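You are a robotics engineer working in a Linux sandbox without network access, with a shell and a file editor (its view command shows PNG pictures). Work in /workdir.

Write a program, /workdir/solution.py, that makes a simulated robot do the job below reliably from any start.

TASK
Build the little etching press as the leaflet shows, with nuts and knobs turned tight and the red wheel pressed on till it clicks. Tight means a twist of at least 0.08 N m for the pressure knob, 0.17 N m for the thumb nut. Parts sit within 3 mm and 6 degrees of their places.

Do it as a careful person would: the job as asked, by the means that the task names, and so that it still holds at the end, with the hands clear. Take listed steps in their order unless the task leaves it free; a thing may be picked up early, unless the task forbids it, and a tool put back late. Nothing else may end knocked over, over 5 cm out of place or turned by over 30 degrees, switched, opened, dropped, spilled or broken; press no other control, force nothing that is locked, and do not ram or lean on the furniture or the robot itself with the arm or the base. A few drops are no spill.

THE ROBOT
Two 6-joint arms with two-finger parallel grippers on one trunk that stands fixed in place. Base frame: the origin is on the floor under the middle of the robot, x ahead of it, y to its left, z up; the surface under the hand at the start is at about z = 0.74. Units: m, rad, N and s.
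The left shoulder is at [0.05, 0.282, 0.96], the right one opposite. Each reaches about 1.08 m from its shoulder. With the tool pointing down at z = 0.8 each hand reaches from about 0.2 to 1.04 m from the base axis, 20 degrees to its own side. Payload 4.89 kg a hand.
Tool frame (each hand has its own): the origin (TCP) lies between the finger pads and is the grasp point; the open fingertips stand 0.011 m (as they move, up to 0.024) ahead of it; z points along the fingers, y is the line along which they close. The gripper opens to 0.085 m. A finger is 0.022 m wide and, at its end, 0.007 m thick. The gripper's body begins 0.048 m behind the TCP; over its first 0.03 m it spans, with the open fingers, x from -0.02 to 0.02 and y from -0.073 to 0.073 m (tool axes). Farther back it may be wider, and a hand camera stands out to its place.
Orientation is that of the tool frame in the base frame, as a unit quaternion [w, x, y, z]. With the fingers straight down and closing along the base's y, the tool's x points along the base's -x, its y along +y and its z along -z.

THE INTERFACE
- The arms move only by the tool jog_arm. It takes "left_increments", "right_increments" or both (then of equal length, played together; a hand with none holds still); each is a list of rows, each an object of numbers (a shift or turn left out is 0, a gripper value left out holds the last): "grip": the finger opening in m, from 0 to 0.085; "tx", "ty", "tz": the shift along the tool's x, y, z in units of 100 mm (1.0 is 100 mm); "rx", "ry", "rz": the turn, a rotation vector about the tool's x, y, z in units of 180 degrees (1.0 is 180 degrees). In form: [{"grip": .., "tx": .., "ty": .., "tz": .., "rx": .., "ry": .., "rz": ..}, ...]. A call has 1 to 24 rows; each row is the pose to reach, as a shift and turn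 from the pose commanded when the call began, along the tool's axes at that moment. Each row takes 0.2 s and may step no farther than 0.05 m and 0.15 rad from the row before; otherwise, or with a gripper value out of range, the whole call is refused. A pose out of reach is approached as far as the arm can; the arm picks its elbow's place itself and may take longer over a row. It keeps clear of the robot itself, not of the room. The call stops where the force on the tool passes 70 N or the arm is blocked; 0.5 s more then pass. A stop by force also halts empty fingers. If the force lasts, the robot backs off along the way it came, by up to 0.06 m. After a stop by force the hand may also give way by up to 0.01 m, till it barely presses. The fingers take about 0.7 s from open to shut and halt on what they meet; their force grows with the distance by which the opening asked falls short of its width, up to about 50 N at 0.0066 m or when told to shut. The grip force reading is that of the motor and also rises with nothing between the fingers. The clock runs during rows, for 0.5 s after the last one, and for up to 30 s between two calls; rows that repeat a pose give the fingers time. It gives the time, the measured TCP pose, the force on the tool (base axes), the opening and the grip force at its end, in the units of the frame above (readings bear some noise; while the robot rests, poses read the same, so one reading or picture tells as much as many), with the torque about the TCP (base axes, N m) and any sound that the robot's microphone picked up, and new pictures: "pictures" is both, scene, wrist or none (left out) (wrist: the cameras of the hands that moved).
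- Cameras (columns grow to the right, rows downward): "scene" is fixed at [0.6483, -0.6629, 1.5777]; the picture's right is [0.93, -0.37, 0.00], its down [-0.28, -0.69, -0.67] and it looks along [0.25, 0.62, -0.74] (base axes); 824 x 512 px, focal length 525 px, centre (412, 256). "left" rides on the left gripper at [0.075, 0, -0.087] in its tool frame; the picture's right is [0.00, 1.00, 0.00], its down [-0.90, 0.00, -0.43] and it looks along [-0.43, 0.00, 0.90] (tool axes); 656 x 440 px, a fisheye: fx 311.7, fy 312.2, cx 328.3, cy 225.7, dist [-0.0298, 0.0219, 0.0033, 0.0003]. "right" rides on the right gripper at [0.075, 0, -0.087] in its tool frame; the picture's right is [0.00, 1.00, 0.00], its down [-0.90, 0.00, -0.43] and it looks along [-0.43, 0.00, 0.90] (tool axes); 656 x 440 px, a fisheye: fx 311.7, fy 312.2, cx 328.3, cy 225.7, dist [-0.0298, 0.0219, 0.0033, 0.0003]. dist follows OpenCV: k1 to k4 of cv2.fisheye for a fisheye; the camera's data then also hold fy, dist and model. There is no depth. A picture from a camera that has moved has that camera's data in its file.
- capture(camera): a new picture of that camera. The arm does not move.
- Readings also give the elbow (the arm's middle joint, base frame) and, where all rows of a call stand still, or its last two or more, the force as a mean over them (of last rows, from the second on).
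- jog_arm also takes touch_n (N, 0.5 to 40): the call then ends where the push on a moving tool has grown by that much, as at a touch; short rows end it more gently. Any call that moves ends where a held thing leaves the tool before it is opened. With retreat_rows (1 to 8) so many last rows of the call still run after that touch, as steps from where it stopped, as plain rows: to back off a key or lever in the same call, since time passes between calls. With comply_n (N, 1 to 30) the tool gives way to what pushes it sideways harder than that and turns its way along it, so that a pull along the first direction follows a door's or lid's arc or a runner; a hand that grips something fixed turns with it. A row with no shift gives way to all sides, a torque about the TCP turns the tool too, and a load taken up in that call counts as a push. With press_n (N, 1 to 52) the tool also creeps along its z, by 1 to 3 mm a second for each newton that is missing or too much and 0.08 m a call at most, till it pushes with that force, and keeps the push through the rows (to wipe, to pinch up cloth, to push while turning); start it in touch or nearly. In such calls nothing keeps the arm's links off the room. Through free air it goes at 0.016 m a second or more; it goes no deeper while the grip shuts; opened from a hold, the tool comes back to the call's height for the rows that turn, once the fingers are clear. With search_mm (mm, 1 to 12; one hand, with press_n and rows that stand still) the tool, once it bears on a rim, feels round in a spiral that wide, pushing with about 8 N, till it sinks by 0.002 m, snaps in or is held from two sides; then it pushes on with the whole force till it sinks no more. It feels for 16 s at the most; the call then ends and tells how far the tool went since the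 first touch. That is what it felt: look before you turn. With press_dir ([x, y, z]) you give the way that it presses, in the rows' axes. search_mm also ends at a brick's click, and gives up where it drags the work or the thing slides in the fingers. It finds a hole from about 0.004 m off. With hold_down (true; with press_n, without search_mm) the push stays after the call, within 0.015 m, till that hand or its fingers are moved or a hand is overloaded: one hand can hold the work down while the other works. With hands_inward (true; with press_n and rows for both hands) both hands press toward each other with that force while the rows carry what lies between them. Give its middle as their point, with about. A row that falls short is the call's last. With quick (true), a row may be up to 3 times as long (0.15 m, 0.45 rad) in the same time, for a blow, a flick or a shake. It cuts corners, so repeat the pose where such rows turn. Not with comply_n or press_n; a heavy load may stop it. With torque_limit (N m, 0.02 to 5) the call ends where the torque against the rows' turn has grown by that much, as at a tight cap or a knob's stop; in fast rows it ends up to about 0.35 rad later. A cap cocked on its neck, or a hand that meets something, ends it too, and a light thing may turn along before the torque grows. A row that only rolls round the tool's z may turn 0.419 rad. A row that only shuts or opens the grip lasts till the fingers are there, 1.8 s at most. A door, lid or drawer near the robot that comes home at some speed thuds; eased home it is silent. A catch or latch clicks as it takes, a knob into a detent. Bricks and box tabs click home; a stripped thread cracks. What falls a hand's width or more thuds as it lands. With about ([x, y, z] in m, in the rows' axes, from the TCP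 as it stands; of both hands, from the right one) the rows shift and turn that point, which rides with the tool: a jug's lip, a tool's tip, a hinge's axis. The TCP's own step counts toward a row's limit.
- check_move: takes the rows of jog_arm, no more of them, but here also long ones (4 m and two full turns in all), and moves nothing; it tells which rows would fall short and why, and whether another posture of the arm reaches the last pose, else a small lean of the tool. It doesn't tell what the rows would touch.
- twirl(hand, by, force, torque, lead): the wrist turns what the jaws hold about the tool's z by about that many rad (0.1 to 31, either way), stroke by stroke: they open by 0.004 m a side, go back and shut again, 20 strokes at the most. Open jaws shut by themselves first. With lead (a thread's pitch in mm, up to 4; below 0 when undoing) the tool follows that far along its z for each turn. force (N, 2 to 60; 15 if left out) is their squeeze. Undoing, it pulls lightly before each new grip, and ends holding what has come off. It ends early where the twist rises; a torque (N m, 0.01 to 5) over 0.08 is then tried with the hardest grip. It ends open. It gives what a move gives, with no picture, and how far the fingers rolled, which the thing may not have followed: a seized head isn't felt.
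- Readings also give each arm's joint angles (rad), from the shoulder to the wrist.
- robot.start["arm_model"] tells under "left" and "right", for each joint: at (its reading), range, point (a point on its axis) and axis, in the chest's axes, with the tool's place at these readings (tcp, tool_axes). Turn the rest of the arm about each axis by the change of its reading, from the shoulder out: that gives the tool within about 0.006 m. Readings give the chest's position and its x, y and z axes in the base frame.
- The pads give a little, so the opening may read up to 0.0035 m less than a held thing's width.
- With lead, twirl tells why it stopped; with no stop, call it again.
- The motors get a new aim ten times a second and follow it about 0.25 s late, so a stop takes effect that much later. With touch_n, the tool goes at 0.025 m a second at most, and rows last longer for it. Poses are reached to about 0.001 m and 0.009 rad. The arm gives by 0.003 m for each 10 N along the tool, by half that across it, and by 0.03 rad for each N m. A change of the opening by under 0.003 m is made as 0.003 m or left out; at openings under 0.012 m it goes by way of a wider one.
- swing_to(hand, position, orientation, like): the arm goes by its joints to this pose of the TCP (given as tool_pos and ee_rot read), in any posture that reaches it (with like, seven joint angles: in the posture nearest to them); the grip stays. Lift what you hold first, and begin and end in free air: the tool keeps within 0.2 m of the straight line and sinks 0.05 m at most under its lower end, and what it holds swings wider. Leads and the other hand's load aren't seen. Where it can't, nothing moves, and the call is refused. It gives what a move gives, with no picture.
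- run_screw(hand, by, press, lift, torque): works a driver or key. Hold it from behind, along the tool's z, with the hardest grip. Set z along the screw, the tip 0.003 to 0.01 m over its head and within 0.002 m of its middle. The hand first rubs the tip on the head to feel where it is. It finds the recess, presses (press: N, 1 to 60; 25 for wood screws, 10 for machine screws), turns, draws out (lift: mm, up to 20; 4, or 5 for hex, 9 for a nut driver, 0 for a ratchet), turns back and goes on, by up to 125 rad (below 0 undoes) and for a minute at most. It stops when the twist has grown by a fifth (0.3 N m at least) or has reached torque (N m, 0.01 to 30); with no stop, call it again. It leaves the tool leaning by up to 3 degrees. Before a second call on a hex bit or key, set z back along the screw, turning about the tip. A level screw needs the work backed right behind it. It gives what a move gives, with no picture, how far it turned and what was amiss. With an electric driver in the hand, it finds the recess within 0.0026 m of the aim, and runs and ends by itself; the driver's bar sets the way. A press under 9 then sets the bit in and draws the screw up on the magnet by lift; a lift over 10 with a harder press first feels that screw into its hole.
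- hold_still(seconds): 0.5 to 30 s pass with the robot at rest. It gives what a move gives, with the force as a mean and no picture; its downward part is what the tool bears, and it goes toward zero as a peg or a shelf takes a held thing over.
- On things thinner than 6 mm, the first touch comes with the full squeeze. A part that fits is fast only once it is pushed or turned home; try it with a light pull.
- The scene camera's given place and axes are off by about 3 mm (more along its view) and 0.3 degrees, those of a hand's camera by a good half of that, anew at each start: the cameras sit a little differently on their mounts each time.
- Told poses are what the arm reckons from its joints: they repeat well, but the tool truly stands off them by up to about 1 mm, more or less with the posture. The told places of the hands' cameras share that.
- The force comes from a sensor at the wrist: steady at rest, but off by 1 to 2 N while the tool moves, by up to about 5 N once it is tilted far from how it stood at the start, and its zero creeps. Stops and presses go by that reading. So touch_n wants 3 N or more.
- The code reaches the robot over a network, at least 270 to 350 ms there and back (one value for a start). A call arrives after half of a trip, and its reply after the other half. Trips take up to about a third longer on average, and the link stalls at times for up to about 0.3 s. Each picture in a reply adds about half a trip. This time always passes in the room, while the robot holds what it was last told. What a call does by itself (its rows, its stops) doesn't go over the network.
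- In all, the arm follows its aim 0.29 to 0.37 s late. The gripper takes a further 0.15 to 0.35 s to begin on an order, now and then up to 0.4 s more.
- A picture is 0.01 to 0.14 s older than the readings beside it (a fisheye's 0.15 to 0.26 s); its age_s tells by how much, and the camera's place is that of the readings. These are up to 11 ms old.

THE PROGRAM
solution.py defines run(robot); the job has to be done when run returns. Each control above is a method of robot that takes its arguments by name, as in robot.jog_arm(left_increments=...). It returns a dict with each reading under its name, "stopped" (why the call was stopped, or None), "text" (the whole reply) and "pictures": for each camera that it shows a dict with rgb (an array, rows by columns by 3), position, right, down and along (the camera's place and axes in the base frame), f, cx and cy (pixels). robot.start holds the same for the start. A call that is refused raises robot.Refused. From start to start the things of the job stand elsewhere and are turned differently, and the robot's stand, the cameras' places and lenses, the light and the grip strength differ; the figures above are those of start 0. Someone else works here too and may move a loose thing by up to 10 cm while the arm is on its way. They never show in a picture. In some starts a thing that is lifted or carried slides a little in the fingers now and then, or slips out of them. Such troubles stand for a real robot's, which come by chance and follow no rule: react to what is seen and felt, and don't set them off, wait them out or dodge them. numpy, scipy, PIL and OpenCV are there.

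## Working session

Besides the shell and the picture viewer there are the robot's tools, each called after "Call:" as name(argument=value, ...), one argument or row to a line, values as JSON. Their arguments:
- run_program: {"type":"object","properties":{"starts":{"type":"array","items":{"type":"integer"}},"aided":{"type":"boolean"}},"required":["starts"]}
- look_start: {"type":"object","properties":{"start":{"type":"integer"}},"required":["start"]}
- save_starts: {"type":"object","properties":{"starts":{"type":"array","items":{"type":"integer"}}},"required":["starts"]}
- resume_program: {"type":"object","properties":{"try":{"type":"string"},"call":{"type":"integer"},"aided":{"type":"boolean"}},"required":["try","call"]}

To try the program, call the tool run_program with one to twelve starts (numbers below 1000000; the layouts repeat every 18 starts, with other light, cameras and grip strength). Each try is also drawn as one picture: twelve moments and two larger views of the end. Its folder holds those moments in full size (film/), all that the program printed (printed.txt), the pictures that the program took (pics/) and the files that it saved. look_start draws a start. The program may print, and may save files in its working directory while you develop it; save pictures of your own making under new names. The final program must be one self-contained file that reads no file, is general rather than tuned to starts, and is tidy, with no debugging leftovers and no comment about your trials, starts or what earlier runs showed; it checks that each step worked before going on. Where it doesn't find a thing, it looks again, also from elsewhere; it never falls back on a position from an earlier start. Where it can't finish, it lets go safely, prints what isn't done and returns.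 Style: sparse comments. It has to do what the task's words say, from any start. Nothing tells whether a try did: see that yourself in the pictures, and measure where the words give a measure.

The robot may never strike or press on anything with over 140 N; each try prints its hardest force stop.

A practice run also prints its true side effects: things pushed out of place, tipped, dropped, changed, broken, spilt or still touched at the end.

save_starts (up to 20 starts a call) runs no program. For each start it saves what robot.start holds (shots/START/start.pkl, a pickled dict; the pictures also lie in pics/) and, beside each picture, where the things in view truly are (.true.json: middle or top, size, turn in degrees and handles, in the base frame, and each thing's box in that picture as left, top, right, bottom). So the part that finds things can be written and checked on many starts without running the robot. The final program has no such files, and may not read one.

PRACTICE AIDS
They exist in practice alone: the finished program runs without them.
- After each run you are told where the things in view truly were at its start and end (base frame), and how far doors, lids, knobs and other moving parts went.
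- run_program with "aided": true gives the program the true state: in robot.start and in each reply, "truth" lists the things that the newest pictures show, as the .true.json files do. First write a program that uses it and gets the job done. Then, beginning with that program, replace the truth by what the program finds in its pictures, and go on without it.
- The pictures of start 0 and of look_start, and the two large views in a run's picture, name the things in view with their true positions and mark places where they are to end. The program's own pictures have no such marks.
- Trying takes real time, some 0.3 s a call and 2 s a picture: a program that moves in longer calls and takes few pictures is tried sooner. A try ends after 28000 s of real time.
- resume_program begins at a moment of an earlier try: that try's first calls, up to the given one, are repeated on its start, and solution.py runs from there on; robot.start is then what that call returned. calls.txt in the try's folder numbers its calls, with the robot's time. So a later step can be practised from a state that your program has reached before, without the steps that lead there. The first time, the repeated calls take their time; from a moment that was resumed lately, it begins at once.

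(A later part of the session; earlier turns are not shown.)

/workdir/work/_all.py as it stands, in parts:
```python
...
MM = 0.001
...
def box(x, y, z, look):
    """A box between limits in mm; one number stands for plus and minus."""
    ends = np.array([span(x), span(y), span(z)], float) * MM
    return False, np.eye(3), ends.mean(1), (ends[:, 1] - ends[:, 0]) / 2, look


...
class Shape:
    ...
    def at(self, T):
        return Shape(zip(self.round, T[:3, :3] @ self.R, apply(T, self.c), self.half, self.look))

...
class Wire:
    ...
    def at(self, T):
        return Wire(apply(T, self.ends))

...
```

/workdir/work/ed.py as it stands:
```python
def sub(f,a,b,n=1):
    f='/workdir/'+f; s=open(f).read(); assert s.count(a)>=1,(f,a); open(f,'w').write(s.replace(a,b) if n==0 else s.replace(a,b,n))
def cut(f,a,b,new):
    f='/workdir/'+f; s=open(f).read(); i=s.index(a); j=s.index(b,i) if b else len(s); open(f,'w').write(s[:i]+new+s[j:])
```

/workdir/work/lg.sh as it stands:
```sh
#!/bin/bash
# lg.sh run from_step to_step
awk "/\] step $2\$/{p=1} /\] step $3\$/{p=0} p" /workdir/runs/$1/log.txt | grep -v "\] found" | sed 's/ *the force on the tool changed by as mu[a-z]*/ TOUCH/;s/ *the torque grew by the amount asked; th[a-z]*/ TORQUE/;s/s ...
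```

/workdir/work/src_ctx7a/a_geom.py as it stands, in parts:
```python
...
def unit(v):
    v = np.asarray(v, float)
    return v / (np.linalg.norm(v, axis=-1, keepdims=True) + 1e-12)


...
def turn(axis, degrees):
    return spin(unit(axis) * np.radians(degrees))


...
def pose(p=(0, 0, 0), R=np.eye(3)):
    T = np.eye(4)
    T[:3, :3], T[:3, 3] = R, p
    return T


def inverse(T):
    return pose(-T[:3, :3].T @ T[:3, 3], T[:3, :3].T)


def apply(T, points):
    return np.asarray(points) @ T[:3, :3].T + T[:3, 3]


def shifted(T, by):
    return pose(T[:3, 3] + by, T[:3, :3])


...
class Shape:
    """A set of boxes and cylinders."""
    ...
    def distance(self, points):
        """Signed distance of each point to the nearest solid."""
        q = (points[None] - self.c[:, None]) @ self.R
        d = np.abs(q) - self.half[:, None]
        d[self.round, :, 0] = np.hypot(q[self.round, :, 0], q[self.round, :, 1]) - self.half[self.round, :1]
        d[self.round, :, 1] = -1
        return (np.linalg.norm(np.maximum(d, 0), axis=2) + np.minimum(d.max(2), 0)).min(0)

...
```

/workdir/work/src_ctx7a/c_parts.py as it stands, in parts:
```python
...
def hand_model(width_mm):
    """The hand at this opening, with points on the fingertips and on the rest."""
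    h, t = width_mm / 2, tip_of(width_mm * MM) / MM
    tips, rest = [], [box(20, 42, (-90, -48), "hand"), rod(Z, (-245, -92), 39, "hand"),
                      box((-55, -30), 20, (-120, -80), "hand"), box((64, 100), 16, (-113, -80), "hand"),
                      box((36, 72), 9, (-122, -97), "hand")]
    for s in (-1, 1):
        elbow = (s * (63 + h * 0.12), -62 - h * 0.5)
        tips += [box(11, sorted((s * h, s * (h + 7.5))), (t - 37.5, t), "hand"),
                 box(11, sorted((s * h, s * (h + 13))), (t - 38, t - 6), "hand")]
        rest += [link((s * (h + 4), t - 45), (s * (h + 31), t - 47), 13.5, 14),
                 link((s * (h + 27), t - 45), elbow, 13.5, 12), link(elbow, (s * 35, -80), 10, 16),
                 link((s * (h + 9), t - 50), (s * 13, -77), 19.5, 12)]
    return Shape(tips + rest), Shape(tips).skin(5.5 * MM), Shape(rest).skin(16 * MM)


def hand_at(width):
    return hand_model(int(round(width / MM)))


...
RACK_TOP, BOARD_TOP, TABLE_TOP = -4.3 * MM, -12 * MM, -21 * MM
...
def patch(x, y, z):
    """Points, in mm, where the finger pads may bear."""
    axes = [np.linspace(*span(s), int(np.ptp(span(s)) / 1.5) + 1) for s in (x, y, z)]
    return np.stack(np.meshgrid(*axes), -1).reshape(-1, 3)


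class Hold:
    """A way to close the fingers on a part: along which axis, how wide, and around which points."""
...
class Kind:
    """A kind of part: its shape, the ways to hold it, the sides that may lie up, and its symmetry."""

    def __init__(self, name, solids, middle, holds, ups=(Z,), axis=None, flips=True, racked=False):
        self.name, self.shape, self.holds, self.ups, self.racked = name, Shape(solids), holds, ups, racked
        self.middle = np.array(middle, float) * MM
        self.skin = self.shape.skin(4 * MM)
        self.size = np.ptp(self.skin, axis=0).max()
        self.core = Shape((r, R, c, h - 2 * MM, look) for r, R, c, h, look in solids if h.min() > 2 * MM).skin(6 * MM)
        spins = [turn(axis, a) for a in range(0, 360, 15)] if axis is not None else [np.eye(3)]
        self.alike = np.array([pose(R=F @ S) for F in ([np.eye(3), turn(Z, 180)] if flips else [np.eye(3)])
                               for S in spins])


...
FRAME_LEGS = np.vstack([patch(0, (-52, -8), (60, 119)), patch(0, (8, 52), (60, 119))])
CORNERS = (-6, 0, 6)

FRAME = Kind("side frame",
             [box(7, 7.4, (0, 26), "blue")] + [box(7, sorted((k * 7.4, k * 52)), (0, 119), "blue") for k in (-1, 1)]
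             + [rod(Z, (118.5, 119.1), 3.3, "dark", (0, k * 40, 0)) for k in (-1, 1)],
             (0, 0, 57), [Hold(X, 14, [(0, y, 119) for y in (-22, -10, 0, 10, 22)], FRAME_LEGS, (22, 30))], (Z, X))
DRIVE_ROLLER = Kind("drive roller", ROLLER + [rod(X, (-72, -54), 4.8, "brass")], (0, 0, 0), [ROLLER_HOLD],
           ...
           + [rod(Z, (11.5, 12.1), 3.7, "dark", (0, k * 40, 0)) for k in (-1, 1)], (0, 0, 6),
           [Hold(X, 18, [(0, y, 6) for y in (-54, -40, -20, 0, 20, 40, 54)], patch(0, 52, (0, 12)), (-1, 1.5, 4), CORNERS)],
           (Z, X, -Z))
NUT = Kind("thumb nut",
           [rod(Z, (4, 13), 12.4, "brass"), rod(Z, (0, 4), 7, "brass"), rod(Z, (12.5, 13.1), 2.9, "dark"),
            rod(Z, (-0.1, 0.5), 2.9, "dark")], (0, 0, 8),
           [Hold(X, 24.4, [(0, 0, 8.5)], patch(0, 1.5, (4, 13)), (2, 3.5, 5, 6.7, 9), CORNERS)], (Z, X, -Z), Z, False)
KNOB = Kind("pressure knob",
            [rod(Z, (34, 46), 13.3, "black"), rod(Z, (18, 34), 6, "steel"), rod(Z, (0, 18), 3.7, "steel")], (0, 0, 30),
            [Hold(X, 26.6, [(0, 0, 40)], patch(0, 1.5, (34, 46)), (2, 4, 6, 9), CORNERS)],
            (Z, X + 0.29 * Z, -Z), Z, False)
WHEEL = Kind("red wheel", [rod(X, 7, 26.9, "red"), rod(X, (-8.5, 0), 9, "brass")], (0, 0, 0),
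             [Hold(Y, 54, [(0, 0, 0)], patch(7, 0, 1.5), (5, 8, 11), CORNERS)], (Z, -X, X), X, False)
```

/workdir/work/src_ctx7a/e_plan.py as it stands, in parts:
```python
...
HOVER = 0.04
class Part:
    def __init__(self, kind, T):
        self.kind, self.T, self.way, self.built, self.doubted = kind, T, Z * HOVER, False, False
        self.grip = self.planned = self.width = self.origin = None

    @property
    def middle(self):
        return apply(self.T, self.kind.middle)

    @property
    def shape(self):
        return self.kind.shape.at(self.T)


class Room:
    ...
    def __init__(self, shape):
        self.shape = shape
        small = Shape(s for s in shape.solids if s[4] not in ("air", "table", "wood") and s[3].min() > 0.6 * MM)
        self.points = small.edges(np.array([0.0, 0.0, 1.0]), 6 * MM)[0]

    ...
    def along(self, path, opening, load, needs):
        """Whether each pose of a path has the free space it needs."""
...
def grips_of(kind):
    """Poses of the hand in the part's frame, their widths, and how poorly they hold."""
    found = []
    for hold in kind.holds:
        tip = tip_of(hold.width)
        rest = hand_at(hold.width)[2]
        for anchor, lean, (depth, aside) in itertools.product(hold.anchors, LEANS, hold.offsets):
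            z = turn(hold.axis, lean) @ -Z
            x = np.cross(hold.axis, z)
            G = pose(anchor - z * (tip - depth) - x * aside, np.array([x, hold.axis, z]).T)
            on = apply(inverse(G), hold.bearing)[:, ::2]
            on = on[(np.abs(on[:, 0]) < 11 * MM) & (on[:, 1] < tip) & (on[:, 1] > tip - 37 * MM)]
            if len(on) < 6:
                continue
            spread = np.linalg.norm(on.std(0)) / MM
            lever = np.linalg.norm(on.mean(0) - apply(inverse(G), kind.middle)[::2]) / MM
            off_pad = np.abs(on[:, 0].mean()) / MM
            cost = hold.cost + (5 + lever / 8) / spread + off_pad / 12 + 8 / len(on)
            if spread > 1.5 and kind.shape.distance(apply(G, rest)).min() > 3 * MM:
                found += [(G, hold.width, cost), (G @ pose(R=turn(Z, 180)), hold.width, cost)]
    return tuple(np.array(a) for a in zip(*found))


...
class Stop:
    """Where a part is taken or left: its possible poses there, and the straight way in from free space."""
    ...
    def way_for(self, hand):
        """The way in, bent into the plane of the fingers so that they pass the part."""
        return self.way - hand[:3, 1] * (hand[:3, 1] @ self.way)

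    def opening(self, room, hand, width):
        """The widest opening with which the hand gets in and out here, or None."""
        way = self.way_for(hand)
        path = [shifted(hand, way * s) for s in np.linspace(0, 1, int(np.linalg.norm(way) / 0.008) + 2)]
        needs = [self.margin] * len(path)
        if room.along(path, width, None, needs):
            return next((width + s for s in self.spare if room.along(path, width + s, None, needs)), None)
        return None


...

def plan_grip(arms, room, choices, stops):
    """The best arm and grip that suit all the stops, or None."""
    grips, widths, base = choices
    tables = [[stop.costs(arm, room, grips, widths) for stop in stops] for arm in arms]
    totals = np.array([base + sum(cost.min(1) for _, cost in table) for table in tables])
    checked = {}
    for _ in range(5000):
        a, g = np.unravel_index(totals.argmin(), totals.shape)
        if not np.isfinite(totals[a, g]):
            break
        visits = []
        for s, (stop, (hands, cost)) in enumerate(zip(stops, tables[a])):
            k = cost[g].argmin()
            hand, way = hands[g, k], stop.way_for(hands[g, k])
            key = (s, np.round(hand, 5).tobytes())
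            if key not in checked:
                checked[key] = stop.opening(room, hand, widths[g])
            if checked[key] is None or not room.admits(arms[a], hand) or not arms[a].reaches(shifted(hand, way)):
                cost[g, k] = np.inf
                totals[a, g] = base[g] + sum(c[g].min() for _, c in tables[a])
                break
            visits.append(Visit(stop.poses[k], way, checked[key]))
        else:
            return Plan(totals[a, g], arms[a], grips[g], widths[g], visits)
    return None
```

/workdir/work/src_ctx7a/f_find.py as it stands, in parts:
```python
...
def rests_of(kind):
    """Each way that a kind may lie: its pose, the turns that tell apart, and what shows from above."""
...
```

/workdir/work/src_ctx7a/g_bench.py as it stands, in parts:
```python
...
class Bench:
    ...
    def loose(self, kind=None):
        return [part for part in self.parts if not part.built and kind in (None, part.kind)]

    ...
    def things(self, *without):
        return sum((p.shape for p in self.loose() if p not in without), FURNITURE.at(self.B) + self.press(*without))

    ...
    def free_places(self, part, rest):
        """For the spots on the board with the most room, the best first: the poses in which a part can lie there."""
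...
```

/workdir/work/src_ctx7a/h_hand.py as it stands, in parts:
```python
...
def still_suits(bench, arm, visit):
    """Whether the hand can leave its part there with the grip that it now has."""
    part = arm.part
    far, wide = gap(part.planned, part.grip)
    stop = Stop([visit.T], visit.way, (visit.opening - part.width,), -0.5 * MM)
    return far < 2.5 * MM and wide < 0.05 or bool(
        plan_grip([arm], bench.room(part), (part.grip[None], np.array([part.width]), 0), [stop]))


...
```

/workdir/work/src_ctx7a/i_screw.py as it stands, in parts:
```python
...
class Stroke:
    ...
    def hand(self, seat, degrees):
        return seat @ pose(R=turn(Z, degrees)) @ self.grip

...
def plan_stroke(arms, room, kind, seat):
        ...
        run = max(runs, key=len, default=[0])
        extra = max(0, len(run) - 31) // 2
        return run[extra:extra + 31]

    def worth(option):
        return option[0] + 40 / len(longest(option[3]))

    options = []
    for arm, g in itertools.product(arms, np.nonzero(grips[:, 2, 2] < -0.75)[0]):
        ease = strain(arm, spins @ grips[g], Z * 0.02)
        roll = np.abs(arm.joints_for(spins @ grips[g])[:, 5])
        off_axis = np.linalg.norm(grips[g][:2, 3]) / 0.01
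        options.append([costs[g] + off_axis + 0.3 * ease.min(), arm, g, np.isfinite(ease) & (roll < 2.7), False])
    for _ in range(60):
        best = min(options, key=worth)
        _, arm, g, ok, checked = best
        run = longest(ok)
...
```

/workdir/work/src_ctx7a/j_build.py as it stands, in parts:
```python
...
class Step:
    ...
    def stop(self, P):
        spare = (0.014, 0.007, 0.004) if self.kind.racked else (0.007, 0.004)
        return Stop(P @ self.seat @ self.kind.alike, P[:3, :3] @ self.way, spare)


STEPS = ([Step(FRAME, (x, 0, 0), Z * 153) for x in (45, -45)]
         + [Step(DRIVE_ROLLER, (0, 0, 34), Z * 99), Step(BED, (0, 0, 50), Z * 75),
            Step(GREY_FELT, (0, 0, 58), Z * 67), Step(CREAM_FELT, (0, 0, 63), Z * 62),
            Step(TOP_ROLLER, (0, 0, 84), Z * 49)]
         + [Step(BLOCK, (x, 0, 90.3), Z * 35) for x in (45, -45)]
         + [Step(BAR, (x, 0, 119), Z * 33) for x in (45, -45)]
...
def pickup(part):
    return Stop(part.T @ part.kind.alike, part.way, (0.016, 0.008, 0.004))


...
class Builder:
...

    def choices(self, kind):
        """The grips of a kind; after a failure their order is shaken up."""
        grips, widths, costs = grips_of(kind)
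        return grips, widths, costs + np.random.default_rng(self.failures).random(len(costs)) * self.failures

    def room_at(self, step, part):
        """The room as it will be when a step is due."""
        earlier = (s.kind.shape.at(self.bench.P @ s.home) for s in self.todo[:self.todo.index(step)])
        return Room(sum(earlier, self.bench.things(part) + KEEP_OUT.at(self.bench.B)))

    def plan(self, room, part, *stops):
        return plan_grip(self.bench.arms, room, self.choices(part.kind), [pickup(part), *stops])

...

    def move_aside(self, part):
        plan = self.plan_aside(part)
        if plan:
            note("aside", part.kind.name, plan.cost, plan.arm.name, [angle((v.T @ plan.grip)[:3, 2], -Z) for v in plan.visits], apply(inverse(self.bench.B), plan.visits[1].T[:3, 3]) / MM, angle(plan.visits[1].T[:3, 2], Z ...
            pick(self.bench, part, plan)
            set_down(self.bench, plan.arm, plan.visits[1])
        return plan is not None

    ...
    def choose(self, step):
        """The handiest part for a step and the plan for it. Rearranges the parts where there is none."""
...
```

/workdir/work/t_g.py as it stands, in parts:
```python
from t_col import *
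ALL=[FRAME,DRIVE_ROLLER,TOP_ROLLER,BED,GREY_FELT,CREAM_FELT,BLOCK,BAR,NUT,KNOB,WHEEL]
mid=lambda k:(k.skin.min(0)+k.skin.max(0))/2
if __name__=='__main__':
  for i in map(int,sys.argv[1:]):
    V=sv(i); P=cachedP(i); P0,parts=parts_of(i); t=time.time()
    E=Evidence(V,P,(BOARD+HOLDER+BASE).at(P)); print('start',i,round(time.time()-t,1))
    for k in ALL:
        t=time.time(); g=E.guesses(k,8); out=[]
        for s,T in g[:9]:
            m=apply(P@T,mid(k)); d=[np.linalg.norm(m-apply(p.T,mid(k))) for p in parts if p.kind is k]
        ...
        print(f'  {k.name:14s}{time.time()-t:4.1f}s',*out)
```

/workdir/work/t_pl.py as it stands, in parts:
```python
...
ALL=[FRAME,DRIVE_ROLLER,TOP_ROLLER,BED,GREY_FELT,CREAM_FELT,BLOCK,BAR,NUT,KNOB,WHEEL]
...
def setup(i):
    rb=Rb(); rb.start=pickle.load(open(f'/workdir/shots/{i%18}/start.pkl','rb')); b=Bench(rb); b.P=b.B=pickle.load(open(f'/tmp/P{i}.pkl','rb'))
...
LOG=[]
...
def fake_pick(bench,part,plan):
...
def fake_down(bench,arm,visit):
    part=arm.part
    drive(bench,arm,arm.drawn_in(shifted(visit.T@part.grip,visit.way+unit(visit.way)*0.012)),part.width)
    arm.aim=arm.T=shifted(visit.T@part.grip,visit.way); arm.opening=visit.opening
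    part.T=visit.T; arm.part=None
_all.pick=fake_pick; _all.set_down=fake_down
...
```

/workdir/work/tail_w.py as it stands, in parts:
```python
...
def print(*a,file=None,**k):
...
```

View /tmp/m.png

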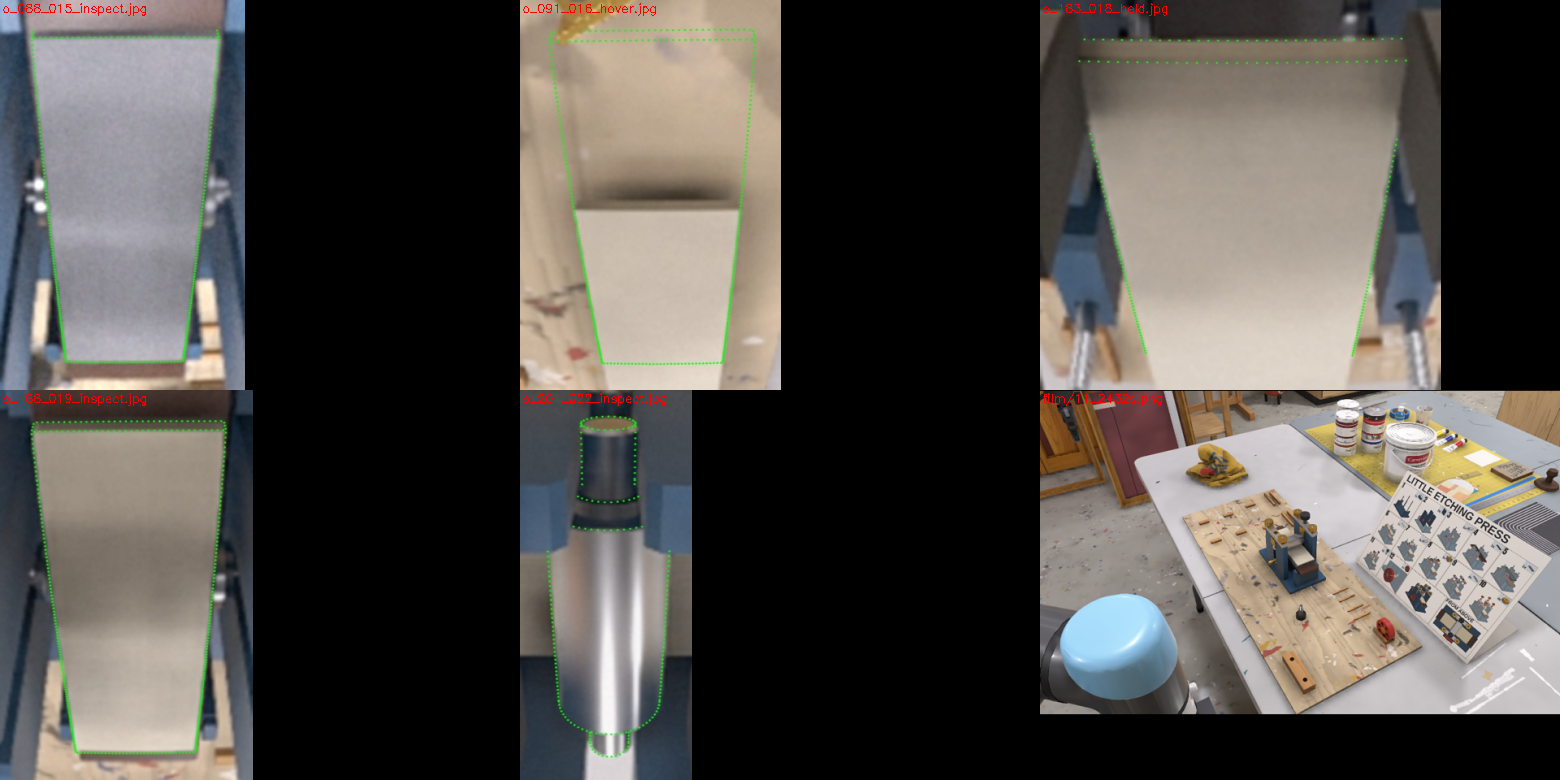

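```bash
cd /workdir/work; python3 - <<'EOF'
from ed import *
sub('src/c_parts.py','''                 box(11, sorted((s * h, s * (h + 13))), (t - 38, t - 6), "hand")]''','''                 box(8, sorted((s * h, s * (h + 13))), (t - 38, t - 6), "hand"),
                 box(11, sorted((s * h, s * (h + 13))), (t - 38, t - 14), "hand")]''')
sub('src/c_parts.py','''    """A kind of part: its shape, the ways to hold it, the sides that may lie up, and its symmetry."""''',
'''    """A kind of part: its shape, the ways to hold it, the sides that may lie up (the handiest first), its symmetry."""''')
sub('src/c_parts.py','''             (0, 0, 57), [Hold(X, 14, [(0, y, 119) for y in (-22, -10, 0, 10, 22)], FRAME_LEGS, (22, 30))], (Z, X))''',
'''             (0, 0, 57), [Hold(X, 14, [(0, y, 119) for y in (-22, -10, 0, 10, 22)], FRAME_LEGS, (22, 30)),
                          Hold(Y, 44.6, [(7, k * 29.7, z) for k in (-1, 1) for z in (58, 85)], patch(7, 0, (26, 119)),
                               (-4, -2.5, -1, 1, 3, 5.5), cost=MAKESHIFT)], (Z, X))''')
sub('src/c_parts.py','CORNERS = (-6, 0, 6)\n','CORNERS = (-6, 0, 6)\nMAKESHIFT = 20.0  # the cost of a hold that only serves to turn a part over\n')
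cut('src/c_parts.py','           [Hold(X, 18, [(0, y, 6)','NUT = Kind','''           [Hold(X, 18, [(0, y, 6) for y in (-54, -40, -20, 0, 20, 40, 54)], patch(0, 52, (0, 12)), (-1, 1.5, 4), CORNERS),
            Hold(Z, 12, [(0, y, 6) for y in (-25, 0, 25)], patch(9, 52, 0), (-2, 1, 4), cost=MAKESHIFT)], (Z, Y, X, -Z))
''')
cut('src/c_parts.py','            [Hold(X, 26.6','WHEEL = Kind','''            [Hold(X, 26.6, [(0, 0, 40)], patch(0, 1.5, (34, 46)), (2, 4, 6, 9), CORNERS),
             Hold(X, 12, [(0, 0, 24)], patch(0, 1.5, (18, 34)), (-1, 1, 3), CORNERS, MAKESHIFT)],
            (X + 0.29 * Z, -Z, Z), Z, False)
''')
sub('src/c_parts.py','CORNERS)], (Z, -X, X), X, False)','CORNERS)], (-X, Z, X), X, False)')
sub('src/e_plan.py','''        rest = hand_at(hold.width)[2]
''','''        tips, rest = hand_at(hold.width + 4 * MM)[1], hand_at(hold.width)[2]
''')
sub('src/e_plan.py','z = turn(hold.axis, lean) @ -Z','z = turn(hold.axis, lean) @ (-X if hold.axis is Z else -Z)')
sub('src/e_plan.py','''            if spread > 1.5 and kind.shape.distance(apply(G, rest)).min() > 3 * MM:
''','''            free = min(kind.shape.distance(apply(G, rest)).min() - 3 * MM, kind.shape.distance(apply(G, tips)).min())
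            if spread > 1.5 and free > 0:
''')
cut('src/e_plan.py','    def opening(self, room, hand, width):','Visit = ','''    def opening(self, room, own, hand, width):
        """The widest opening with which the hand gets in and out here, or None. The part has its own shape in the hand."""
        way = self.way_for(hand)
        path = [shifted(hand, way * s) for s in np.linspace(0, 1, int(np.linalg.norm(way) / 0.008) + 2)]
        needs = [self.margin] * len(path)
        openings = (width + s for s in self.spare if own.distance(hand_at(width + s)[1]).min() > 0)
        if room.along(path, width, None, needs):
            return next((opening for opening in openings if room.along(path, opening, None, needs)), None)
        return None


''')
sub('src/e_plan.py','def plan_grip(arms, room, choices, stops):','def plan_grip(arms, room, kind, choices, stops):')
sub('src/e_plan.py','checked[key] = stop.opening(room, hand, widths[g])','checked[key] = stop.opening(room, kind.shape.at(inverse(grips[g])), hand, widths[g])')
sub('src/e_plan.py','key = (s, np.round(hand, 5).tobytes())','key = (s, widths[g], np.round(hand, 5).tobytes())')
sub('src/h_hand.py','plan_grip([arm], bench.room(part), (part.grip','plan_grip([arm], bench.room(part), part.kind, (part.grip')
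sub('src/i_screw.py','np.nonzero(grips[:, 2, 2] < -0.75)[0]','np.nonzero((grips[:, 2, 2] < -0.75) & (costs < MAKESHIFT))[0]')
cut('src/j_build.py','    def choices(self, kind):','    def room_at','')
cut('src/j_build.py','    def plan(self, room, part, *stops):','    def move_aside','''    def plan(self, room, part, *stops, makeshift=False):
        """A plan to take a part to these stops. After a failure the order of the grips is shaken up."""
        grips, widths, costs = grips_of(part.kind)
        keep = (costs < MAKESHIFT) | makeshift
        costs = costs + np.random.default_rng(self.failures).random(len(costs)) * self.failures
        return plan_grip(self.bench.arms, room, part.kind, (grips[keep], widths[keep], costs[keep]), [pickup(part), *stops])

    def plan_aside(self, part):
        """A move to a free spot from where the part can go to its seat, or else be turned to a handier side."""
        bench, kind = self.bench, part.kind
        step = next(step for step in self.todo if step.kind is kind)
        room, later = bench.room(part), self.room_at(step, part)
        places = [list(bench.free_places(part, rest[0])) for rest in rests_of(kind)[:part.side_up + 1]]

        def moves(start, sides):
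            for poses in itertools.chain(*places[:sides]):
                for _ in range(3):
                    plan = poses and self.plan(room, start, Stop(poses, Z * HOVER, (0.012, 0.007)), makeshift=True)
                    if not plan:
                        break
                    yield plan, Part(kind, plan.visits[1].T)
                    taken = (plan.visits[1].T @ kind.alike)[:, :3, :3]
                    poses = [T for T in poses if np.abs(taken - T[:3, :3]).max((1, 2)).min() > 0.55]

        options = []
        for plan, there in moves(part, len(places)):
            if self.plan(later, there, step.stop(bench.P)):
                return plan
            options.append((plan, there))
        return next((plan for plan, there in options if any(moves(there, there.side_up))), None)

''')
sub('src/e_plan.py','''    @property
    def shape(self):
        return self.kind.shape.at(self.T)
''','''    @property
    def shape(self):
        return self.kind.shape.at(self.T)

    @property
    def side_up(self):
        """Which of its kind's ways of lying is nearest to the part's."""
        return ((self.T @ self.kind.alike)[:, 2, :3] @ unit(self.kind.ups).T).max(0).argmax()
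''')
EOF
cat > t_drop.py <<'EOF'
"""t_drop.py kind side n [seed]: random dropped poses -> can choose() get the part to its seat?"""
from t_pl import *
name,side,n=sys.argv[1],int(sys.argv[2]),int(sys.argv[3]); rng=np.random.default_rng(int(sys.argv[4]) if len(sys.argv)>4 else 0)
kind=next(k for k in ALL if name in k.name)
print(kind.name,'grips',len(grips_of(kind)[0]),'makeshift',(grips_of(kind)[2]>=MAKESHIFT).sum())
for t in range(n):
    i=rng.choice([21,22,23,25,26,27,28,11,30,31,32,34,35,0,1,2,5]); b=setup(i); B=Builder(b)
    k=rng.choice([k for k,s in enumerate(STEPS) if s.kind is kind])
    for st in STEPS[:k]:
        p=b.loose(st.kind)[0]; p.T=b.P@st.home; p.built=True
    B.todo=STEPS[k:]; part=b.loose(kind)[0]
    for p in b.loose(kind)[1:]: b.parts.remove(p)
    others=Shape(s for s in b.things(part).solids if s[4] not in ('table','wood'))
    while True:
        xy=np.array([rng.uniform(-0.2,0.11),rng.uniform(-0.35,0.35),BOARD_TOP]); yaw=rng.uniform(0,360)
        part.T=b.B@pose(xy,turn(Z,yaw))@rests_of(kind)[side][0]
        if others.distance(apply(part.T,kind.skin)).min()>0.004: break
    t0=time.time(); LOG.clear()
    try: p,plan=B.choose(B.todo[0]); fake_pick(b,p,plan); fake_down(b,plan.arm,plan.visits[1]); res='ok'
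    except Trouble as e: res='FAIL'
    print(res,i,k,np.round(xy[:2]*1e3),round(yaw),f'{time.time()-t0:.0f}s',*[f'| {w[1][-5:]} {w[2]:.0f} {w[3][0]} {np.round(w[4])}' if w[0] in('aside','plan') else w for w in LOG if w[0]!='route'],flush=True)
EOF
cp cache/*.pkl /tmp/; export OMP_NUM_THREADS=1 OPENBLAS_NUM_THREADS=1; python3 -c "import dev"; (timeout 500 python3 t_drop.py bar 2 6 > /tmp/a.txt 2>&1; timeout 200 python3 t_drop.py knob 1 6 >> /tmp/a.txt 2>&1) & sleep 3; timeout 500 python3 t_drop.py frame 1 8; wait; cat /tmp/a.txt
```

```text
side frame grips 524 makeshift 176
ok 1 1 [-128.  106.] 95 6s | frame 24 l [15. 75.] | frame 1 r [0 0]
ok 27 1 [-181.   71.] 53 5s | frame 25 l [15. 75.] | frame 1 l [0 0]
ok 23 0 [-185.  109.] 349 4s | frame 25 r [15. 75.] | frame 3 r [30 30]
ok 0 0 [-190.  -95.] 11 12s | frame 25 l [15. 75.] | frame 3 l [30 30]
ok 34 0 [-182.   -8.] 69 4s | frame 24 r [15. 75.] | frame 3 r [30 30]
ok 0 1 [-193.  125.] 79 2s | frame 24 l [15. 75.] | frame 1 l [0 0]
ok 27 1 [-146.  113.] 86 3s | frame 24 l [15. 75.] | frame 1 l [0 0]
ok 25 0 [-177.   98.] 267 9s | frame 24 l [15. 75.] | frame 3 l [30 30]
bridge bar grips 4032 makeshift 540
ok 1 10 [-190.  161.] 63 17s | e bar 23 l [38. 52.] | e bar 3 r [45 45]
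ok 22 10 [-158.  155.] 189 14s | e bar 23 l [38. 52.] | e bar 3 l [45 45]
ok 28 9 [ -96. -245.] 162 10s | e bar 23 r [38. 52.] | e bar 3 r [45 45]
FAIL 2 10 [96. -0.] 153 13s
ok 5 10 [-195.  255.] 353 11s | e bar 23 l [38. 52.] | e bar 3 l [45 45]
ok 1 10 [-187.  162.] 221 28s | e bar 23 l [38. 52.] | e bar 3 r [38 52] ('NOROUTE', 'right', None)
pressure knob grips 938 makeshift 170
ok 1 16 [-116. -321.] 6 7s |  knob 27 r [60. 46.] |  knob 3 r [29 45]
ok 23 16 [83. 75.] 263 31s |  knob 28 l [45. 61.] |  knob 4 l [14 60]
ok 32 16 [-146.  254.] 195 19s |  knob 26 r [45. 61.] |  knob 3 l [36 38]
ok 22 15 [ -69. -330.] 45 7s |  knob 26 r [45. 61.] |  knob 3 r [36 38]
ok 21 16 [  2. 132.] 140 19s |  knob 27 l [60. 46.] |  knob 3 r [29 45]
ok 1 15 [-49. 273.] 336 31s |  knob 26 r [45. 61.] |  knob 3 r [36 38]
```

```bash
cd /workdir/work; python3 - <<'EOF'
from ed import *
sub('src/j_build.py','''                    plan = poses and self.plan(room, start, Stop(poses, Z * HOVER, (0.012, 0.007)), makeshift=True)
                    if not plan:
                        break
                    yield plan, Part(kind, plan.visits[1].T)
''','''                    way = Z * max(HOVER, 0.65 * np.ptp(kind.skin @ poses[0][2, :3]))
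                    plan = self.plan(room, start, Stop(poses, way, (0.012, 0.007)), makeshift=True)
                    if not plan:
                        break
                    yield plan, Part(kind, plan.visits[1].T, way)
''')
sub('src/j_build.py','''                for _ in range(3):
                    way =''','''                for _ in itertools.takewhile(lambda _: poses, range(3)):
                    way =''')
sub('src/e_plan.py','''    def __init__(self, kind, T):
        self.kind, self.T, self.way, self.built, self.doubted = kind, T, Z * HOVER, False, False''','''    def __init__(self, kind, T, way=Z * HOVER):
        self.kind, self.T, self.way, self.built, self.doubted = kind, T, way, False, False''')
sub('work/t_pl.py','part.T=visit.T; arm.part=None','part.T=visit.T; part.way=visit.way; arm.part=None')
EOF
export OMP_NUM_THREADS=1 OPENBLAS_NUM_THREADS=1; python3 -c "import dev"; (for a in "bar 3 4" "nut 2 3" "nut 1 3" "wheel 0 3" "wheel 2 3" "wheel 1 2"; do timeout 200 python3 t_drop.py $a 1; done > /tmp/a.txt 2>&1) & sleep 3; for a in "block 3 4" "block 1 3" "block 2 3" "drive 0 4" "top 0 3" "bed 0 4" "grey 0 4"; do timeout 150 python3 t_drop.py $a 1; done; wait; cat /tmp/a.txt
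```

```text
bearing block grips 1724 makeshift 0
ok 30 8 [-103.  -54.] 298 69s | b nut 3 l [15. 15.] | block 6 r [45. 45.] | block 5 r [45. 45.] | block 1 r [0 0]
ok 26 7 [ -30. -331.] 271 24s | block 4 r [45. 45.] | block 4 l [60 30]
ok 1 8 [ -59. -256.] 145 17s | block 3 r [45. 45.] | block 5 l [38 52]
ok 2 7 [-119.  175.] 101 13s | block 3 l [45. 45.] | block 5 l [38 52]
bearing block grips 1724 makeshift 0
ok 30 8 [-103.  -54.] 298 8s | block 5 l [45. 45.] | block 1 l [8 8]
ok 26 7 [ -30. -331.] 271 6s | block 5 r [45. 45.] | block 2 l [15 15]
ok 1 8 [-137. -166.] 270 4s | block 5 r [45. 45.] | block 1 l [8 8]
bearing block grips 1724 makeshift 0
ok 30 8 [-103.  -54.] 298 6s | block 4 r [52 38]
ok 26 7 [ -30. -331.] 271 4s | block 4 l [45 45]
ok 1 8 [-98. 202.] 109 6s | block 3 l [38. 52.] | block 1 l [8 8]
drive roller grips 820 makeshift 0
ok 30 2 [-198.  102.] 259 4s | oller 1 r [8 8]
ok 30 2 [-153.  -12.] 322 3s | oller 1 r [8 8]
ok 0 2 [-102.  134.] 64 3s | oller 1 l [0 0]
ok 11 2 [ -77. -346.] 94 2s | oller 1 r [0 0]
top roller grips 856 makeshift 0
ok 30 6 [-10. 292.] 14 2s | oller 1 l [15 15]
ok 30 6 [-42. 177.] 53 3s | oller 1 r [15 15]
ok 31 6 [ -54. -158.] 3 2s | oller 1 l [0 0]
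press bed grips 1224 makeshift 0
ok 30 3 [-193.    1.] 246 5s | s bed 3 l [15 15]
FAIL 30 3 [97. 28.] 3 0s
ok 27 3 [-187.   76.] 4 9s | s bed 6 l [0 0]
ok 32 3 [92. 41.] 2 3s | s bed 6 l [0 0]
grey felt grips 918 makeshift 0
ok 30 4 [ -56. -286.] 227 4s |  felt 4 r [8 8]
ok 30 4 [-41. 158.] 273 13s |  felt 3 r [0. 0.] |  felt 4 r [8 8]
ok 30 4 [-153. -210.] 233 3s |  felt 4 l [8 8]
ok 34 4 [ -93. -180.] 321 6s |  felt 4 r [0 0]
bridge bar grips 4032 makeshift 540
ok 30 10 [-158.  -68.] 73 11s | e bar 4 r [45. 45.] | e bar 3 r [30 60]
ok 30 9 [ -58. -306.] 231 11s | e bar 4 r [30. 60.] | e bar 3 r [30 60]
ok 0 10 [ -16. -168.] 302 12s | e bar 4 r [45. 45.] | e bar 3 l [45 45]
ok 31 10 [-198.  102.] 259 9s | e bar 4 l [45. 45.] | e bar 3 l [30 60]
thumb nut grips 960 makeshift 0
FAIL 30 13 [-103.  -54.] 298 32s
FAIL 26 12 [ -30. -331.] 271 68s |  knob 2 r [1. 1.]
FAIL 1 13 [ -59. -256.] 145 69s |  knob 2 r [1. 1.]
thumb nut grips 960 makeshift 0
ok 30 13 [-103.  -54.] 298 3s | b nut 4 l [38 52]
ok 26 12 [ -30. -331.] 271 1s | b nut 4 r [38 52]
ok 1 13 [-98. 202.] 109 6s | b nut 4 l [38 52]
red wheel grips 576 makeshift 0
FAIL 30 17 [-103.  -54.] 298 5s
FAIL 30 17 [-158.  -68.] 73 3s
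FAIL 30 17 [ -32. -156.] 58 4s
red wheel grips 576 makeshift 0
ok 30 17 [-103.  -54.] 298 16s | wheel 5 r [45. 45.] | wheel 3 l [30 30]
ok 30 17 [-158.  -68.] 73 28s | wheel 5 r [45. 45.] | wheel 5 r [33 30]
ok 30 17 [ -32. -156.] 58 13s | wheel 5 r [45. 45.] | wheel 3 l [30 30]
red wheel grips 576 makeshift 0
ok 30 17 [-103.  -54.] 298 5s | wheel 3 l [33 30]
FAIL 30 17 [-73.  35.] 10 45s
```

```bash
cd /workdir/work; python3 - <<'EOF'
from ed import *
sub('src/c_parts.py','(2, 3.5, 5, 6.7, 9), CORNERS)]','(-1, 0.5, 2, 3.5, 5, 6.7, 9), CORNERS)]')
sub('src/c_parts.py','patch(7, 0, 1.5), (5, 8, 11), CORNERS)]','patch(7, 0, 1.5), (1, 3, 5, 8, 11), CORNERS)]')
EOF
export OMP_NUM_THREADS=1 OPENBLAS_NUM_THREADS=1; python3 -c "import dev"; (for a in "nut 2 4" "wheel 0 4"; do timeout 250 python3 t_drop.py $a 1; done > /tmp/a.txt 2>&1) & sleep 3; for a in "bar 2 6" "knob 0 4"; do timeout 250 python3 t_drop.py $a 2; done; wait; cat /tmp/a.txt
```

```text
bridge bar grips 4032 makeshift 540
ok 1 9 [-107.  220.] 33 15s | e bar 23 l [30. 60.] | e bar 3 r [45 45]
ok 27 10 [-115.  110.] 202 17s | e bar 24 l [38. 52.] | e bar 3 r [45 45]
ok 26 9 [-66. 119.] 152 17s | e bar 23 l [38. 52.] | e bar 3 l [45 45]
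ok 25 10 [-142. -108.] 184 16s | e bar 23 r [38. 52.] | e bar 3 l [38 52]
ok 34 10 [ 11. 244.] 232 16s | e bar 24 l [30. 60.] | e bar 3 r [45 45]
ok 11 9 [-59. 278.] 301 24s | e bar 23 r [38. 52.] | e bar 4 r [30 60]
pressure knob grips 938 makeshift 170
ok 1 15 [-14. 160.] 68 6s |  knob 4 l [26 52]
ok 1 15 [-115.  110.] 202 3s |  knob 3 l [29 45]
ok 26 15 [ -79. -219.] 125 3s |  knob 3 r [36 38]
FAIL 31 16 [ 87. -20.] 250 19s
thumb nut grips 1344 makeshift 0
ok 30 13 [-103.  -54.] 298 22s | b nut 8 r [15. 75.] | b nut 5 l [15 75]
ok 26 12 [ -30. -331.] 271 27s | b nut 8 r [15. 75.] | b nut 4 r [30 60]
ok 1 13 [ -59. -256.] 145 26s | b nut 8 r [15. 75.] | b nut 5 l [15 75]
ok 2 11 [-119.  175.] 101 28s | b nut 8 l [15. 75.] | b nut 5 l [15 75]
red wheel grips 960 makeshift 0
ok 30 17 [-103.  -54.] 298 6s | wheel 5 l [38 52]
ok 30 17 [-158.  -68.] 73 7s | wheel 5 r [38 52]
ok 30 17 [ -32. -156.] 58 15s | wheel 5 r [38 52]
FAIL 26 17 [101.  11.] 42 41s
```

```bash
cd /workdir/work; cat t_stats.py | head -30; cat t_f.py; cat t_show.py; ls ../runs/030_start1071 | grep -E "survey|st_2[0-9][0-9]" | tr '\n' ' '; ./lg.sh 030_start1071 10 11 | head -30
```

```text
import re,glob,collections,sys,numpy as np
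H=collections.defaultdict(list)
for f in sorted(glob.glob('/workdir/runs/'+(sys.argv[1] if len(sys.argv)>1 else '02[3-9]')+'_start*/log.txt')):
    kind=None
    for l in open(f):
        m=re.match(r'\[(\d+) \d+s\] hover (\D+) ([\d.]+)',l)
        tag=f.split('/')[-2][-2:]
        if m: kind=m[2]; H['hover',kind].append((float(m[3]),tag,m[1]))
        m=re.match(r'\[(\d+) \d+s\] (held|inspect|standing) ([\d.]+)',l)
        if m: H[m[2],kind].append((float(m[3]),tag,m[1]))
        m=re.match(r'\[(\d+) \d+s\] found (\D+) [\d.]+ ([\d.]+)',l)
        if m: H['found',m[2]].append((float(m[3]),tag,m[1]))
for k in sorted(H):
    v=sorted(H[k]); print('%-9s%-15s'%k,len(v),'med %.2f'%v[len(v)//2][0],' '.join('%.2f(%s:%s)'%x for x in v[:4]))
from t_g import *
import _all
LOG=[]
_all.note=lambda *w,**k: LOG.append(w)
KINDS=[s.kind for s in _all.STEPS]
for i in map(int,sys.argv[1:]):
    V=sv(i); P=cachedP(i); P0,parts=parts_of(i); t=time.time(); LOG.clear()
    F=find_parts(V,P,KINDS,BASE.at(P))
    out=[]
    for p,w in zip(F,LOG):
        k=p.kind; q=min([q for q in parts if q.kind is k],key=lambda q:np.linalg.norm(apply(p.T,mid(k))-apply(q.T,mid(k))))
        d=(apply(p.T,mid(k))-apply(q.T,mid(k)))*1e3
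        tilt=angle(p.T[:3,2],Z); tt=angle(q.T[:3,2],Z)
        if (np.linalg.norm(d)>3 or abs(tilt-tt)>4) and not (k is KNOB and np.linalg.norm(d)>30 and w[3]>.4) or w[3]<0.3 or p.T[:3,0]@q.T[:3,0]<0.99 and k in (WHEEL,DRIVE_ROLLER): out.append(f'{k.name} r{w[2]} e{w[3]:.2f} d{np.round(d,1) if np.linalg.norm(d)<30 else "?"} u{tilt:.0f}/{tt:.0f}')
    print(i,(P[:3,3]-P0[:3,3]-Z*.002)*1e3,len(F),f'{time.time()-t:.0f}s','; '.join(out),flush=True)
    pickle.dump([(p.kind.name,p.T) for p in F],open(f'/tmp/F{i}.pkl','wb'))
    if os.environ.get('RIV'):
      for p in F:
        r=sorted([(round(t[2]),t[3].kind.name[:9],round(angle(t[3].T[:3,2],Z))) for t in _all.DEBUG[0] if np.linalg.norm(t[3].middle-p.middle)<0.015 and (t[3].kind is not p.kind or angle(t[3].T[:3,2],p.T[:3,2])>40 or t[3] is p)],reverse=True)
        if len(r)>1 and r[1][0]>0.8*r[0][0]: print('     ',r[:3])
"""t_show.py RUN call kindname : survey views around the loose parts of a kind"""
from dev import *
run,n,name=sys.argv[1],int(sys.argv[2]),sys.argv[3]
b=loadst(f'/workdir/runs/{run}/st_{n:03d}_step*'); views=loadsv(sorted(f for f in glob.glob(f'/workdir/runs/{run}/survey_*') if int(f[-7:-4])<=n)[-1])
ims=[]
for p in b.loose(KN[name]):
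    print(name,(apply(inverse(b.B),p.middle)/MM).round(),'z axis',(inverse(b.B)@p.T)[:3,2].round(2),'y',(inverse(b.B)@p.T)[:3,1].round(2))
    for v in best_views(views,p.middle,3)[::2]:
        ims.append(overlay(v,[p.shape],pad=45,size=(390,390),others=b.things(p)))
W=np.zeros((390,390*len(ims),3),np.uint8)
for k,im in enumerate(ims): W[:im.shape[0],k*390:k*390+im.shape[1]]=im[:390,:390]
Image.fromarray(W).save(sys.argv[4])
st_203_trouble.pkl st_224_step_10.pkl st_234_trouble.pkl st_255_step_10.pkl st_255_trouble.pkl st_275_step_10.pkl st_275_trouble.pkl st_295_step_10.pkl st_295_trouble.pkl survey_020.pkl survey_182.pkl survey_224.pkl survey_255.pkl survey_275.pkl survey_295.pkl [196 606s] step 10
[196 606s] plan bridge bar 4.61 left [0, 0] [ 0.   54.   26.41] [34, 25]
[198 615s] hover bridge bar 0.63 [0.43 1.01 0.  ] 0.19
[201 621s] closed 18.00 18.00 [ 0.56 -0.14 -0.58] [-0.8 -0.7  1. ]
bridge bar: the left arm was the held thing left the tool
[203 625s] trouble
[224 684s] stock 8 8 ['bridge bar']
[224 684s] step 10
[224 684s] aside thumb nut 2.21 right [np.float64(0.0001620618913188485), np.float64(0.0001620618913188485)] [-160.    30.   -11.9
[225 716s] hover thumb nut 0.52 [ 0.91 -0.25  0.  ] 0.00
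[228 722s] closed 24.50 24.40 [0.14 0.12 0.21] [0.7 0.5 0.7]
[230 728s] held 0.58 0.58 [-1.15 -0.03  1.2 ] [ 0.    0.89 -0.  ]
[232 732s] lowered None [ 0.13 -0.42 -1.28] [-1.  -0.9  6. ] [-0.04  0.05  0.  ]
bridge bar: no hand can get at it
[234 735s] trouble
[255 801s] stock 8 8 []
[255 801s] step 10
bridge bar: no hand can get at it
[255 801s] trouble
[275 869s] stock 8 8 []
[275 869s] step 10
bridge bar: no hand can get at it
[275 869s] trouble
[295 935s] stock 8 8 []
[295 935s] step 10
bridge bar: no hand can get at it
[295 935s] trouble
Not done: bridge bar, thumb nut, thumb nut, thumb nut, thumb nut, pressure knob, pressure knob, red wheel
cpu 193 time 949.8
```

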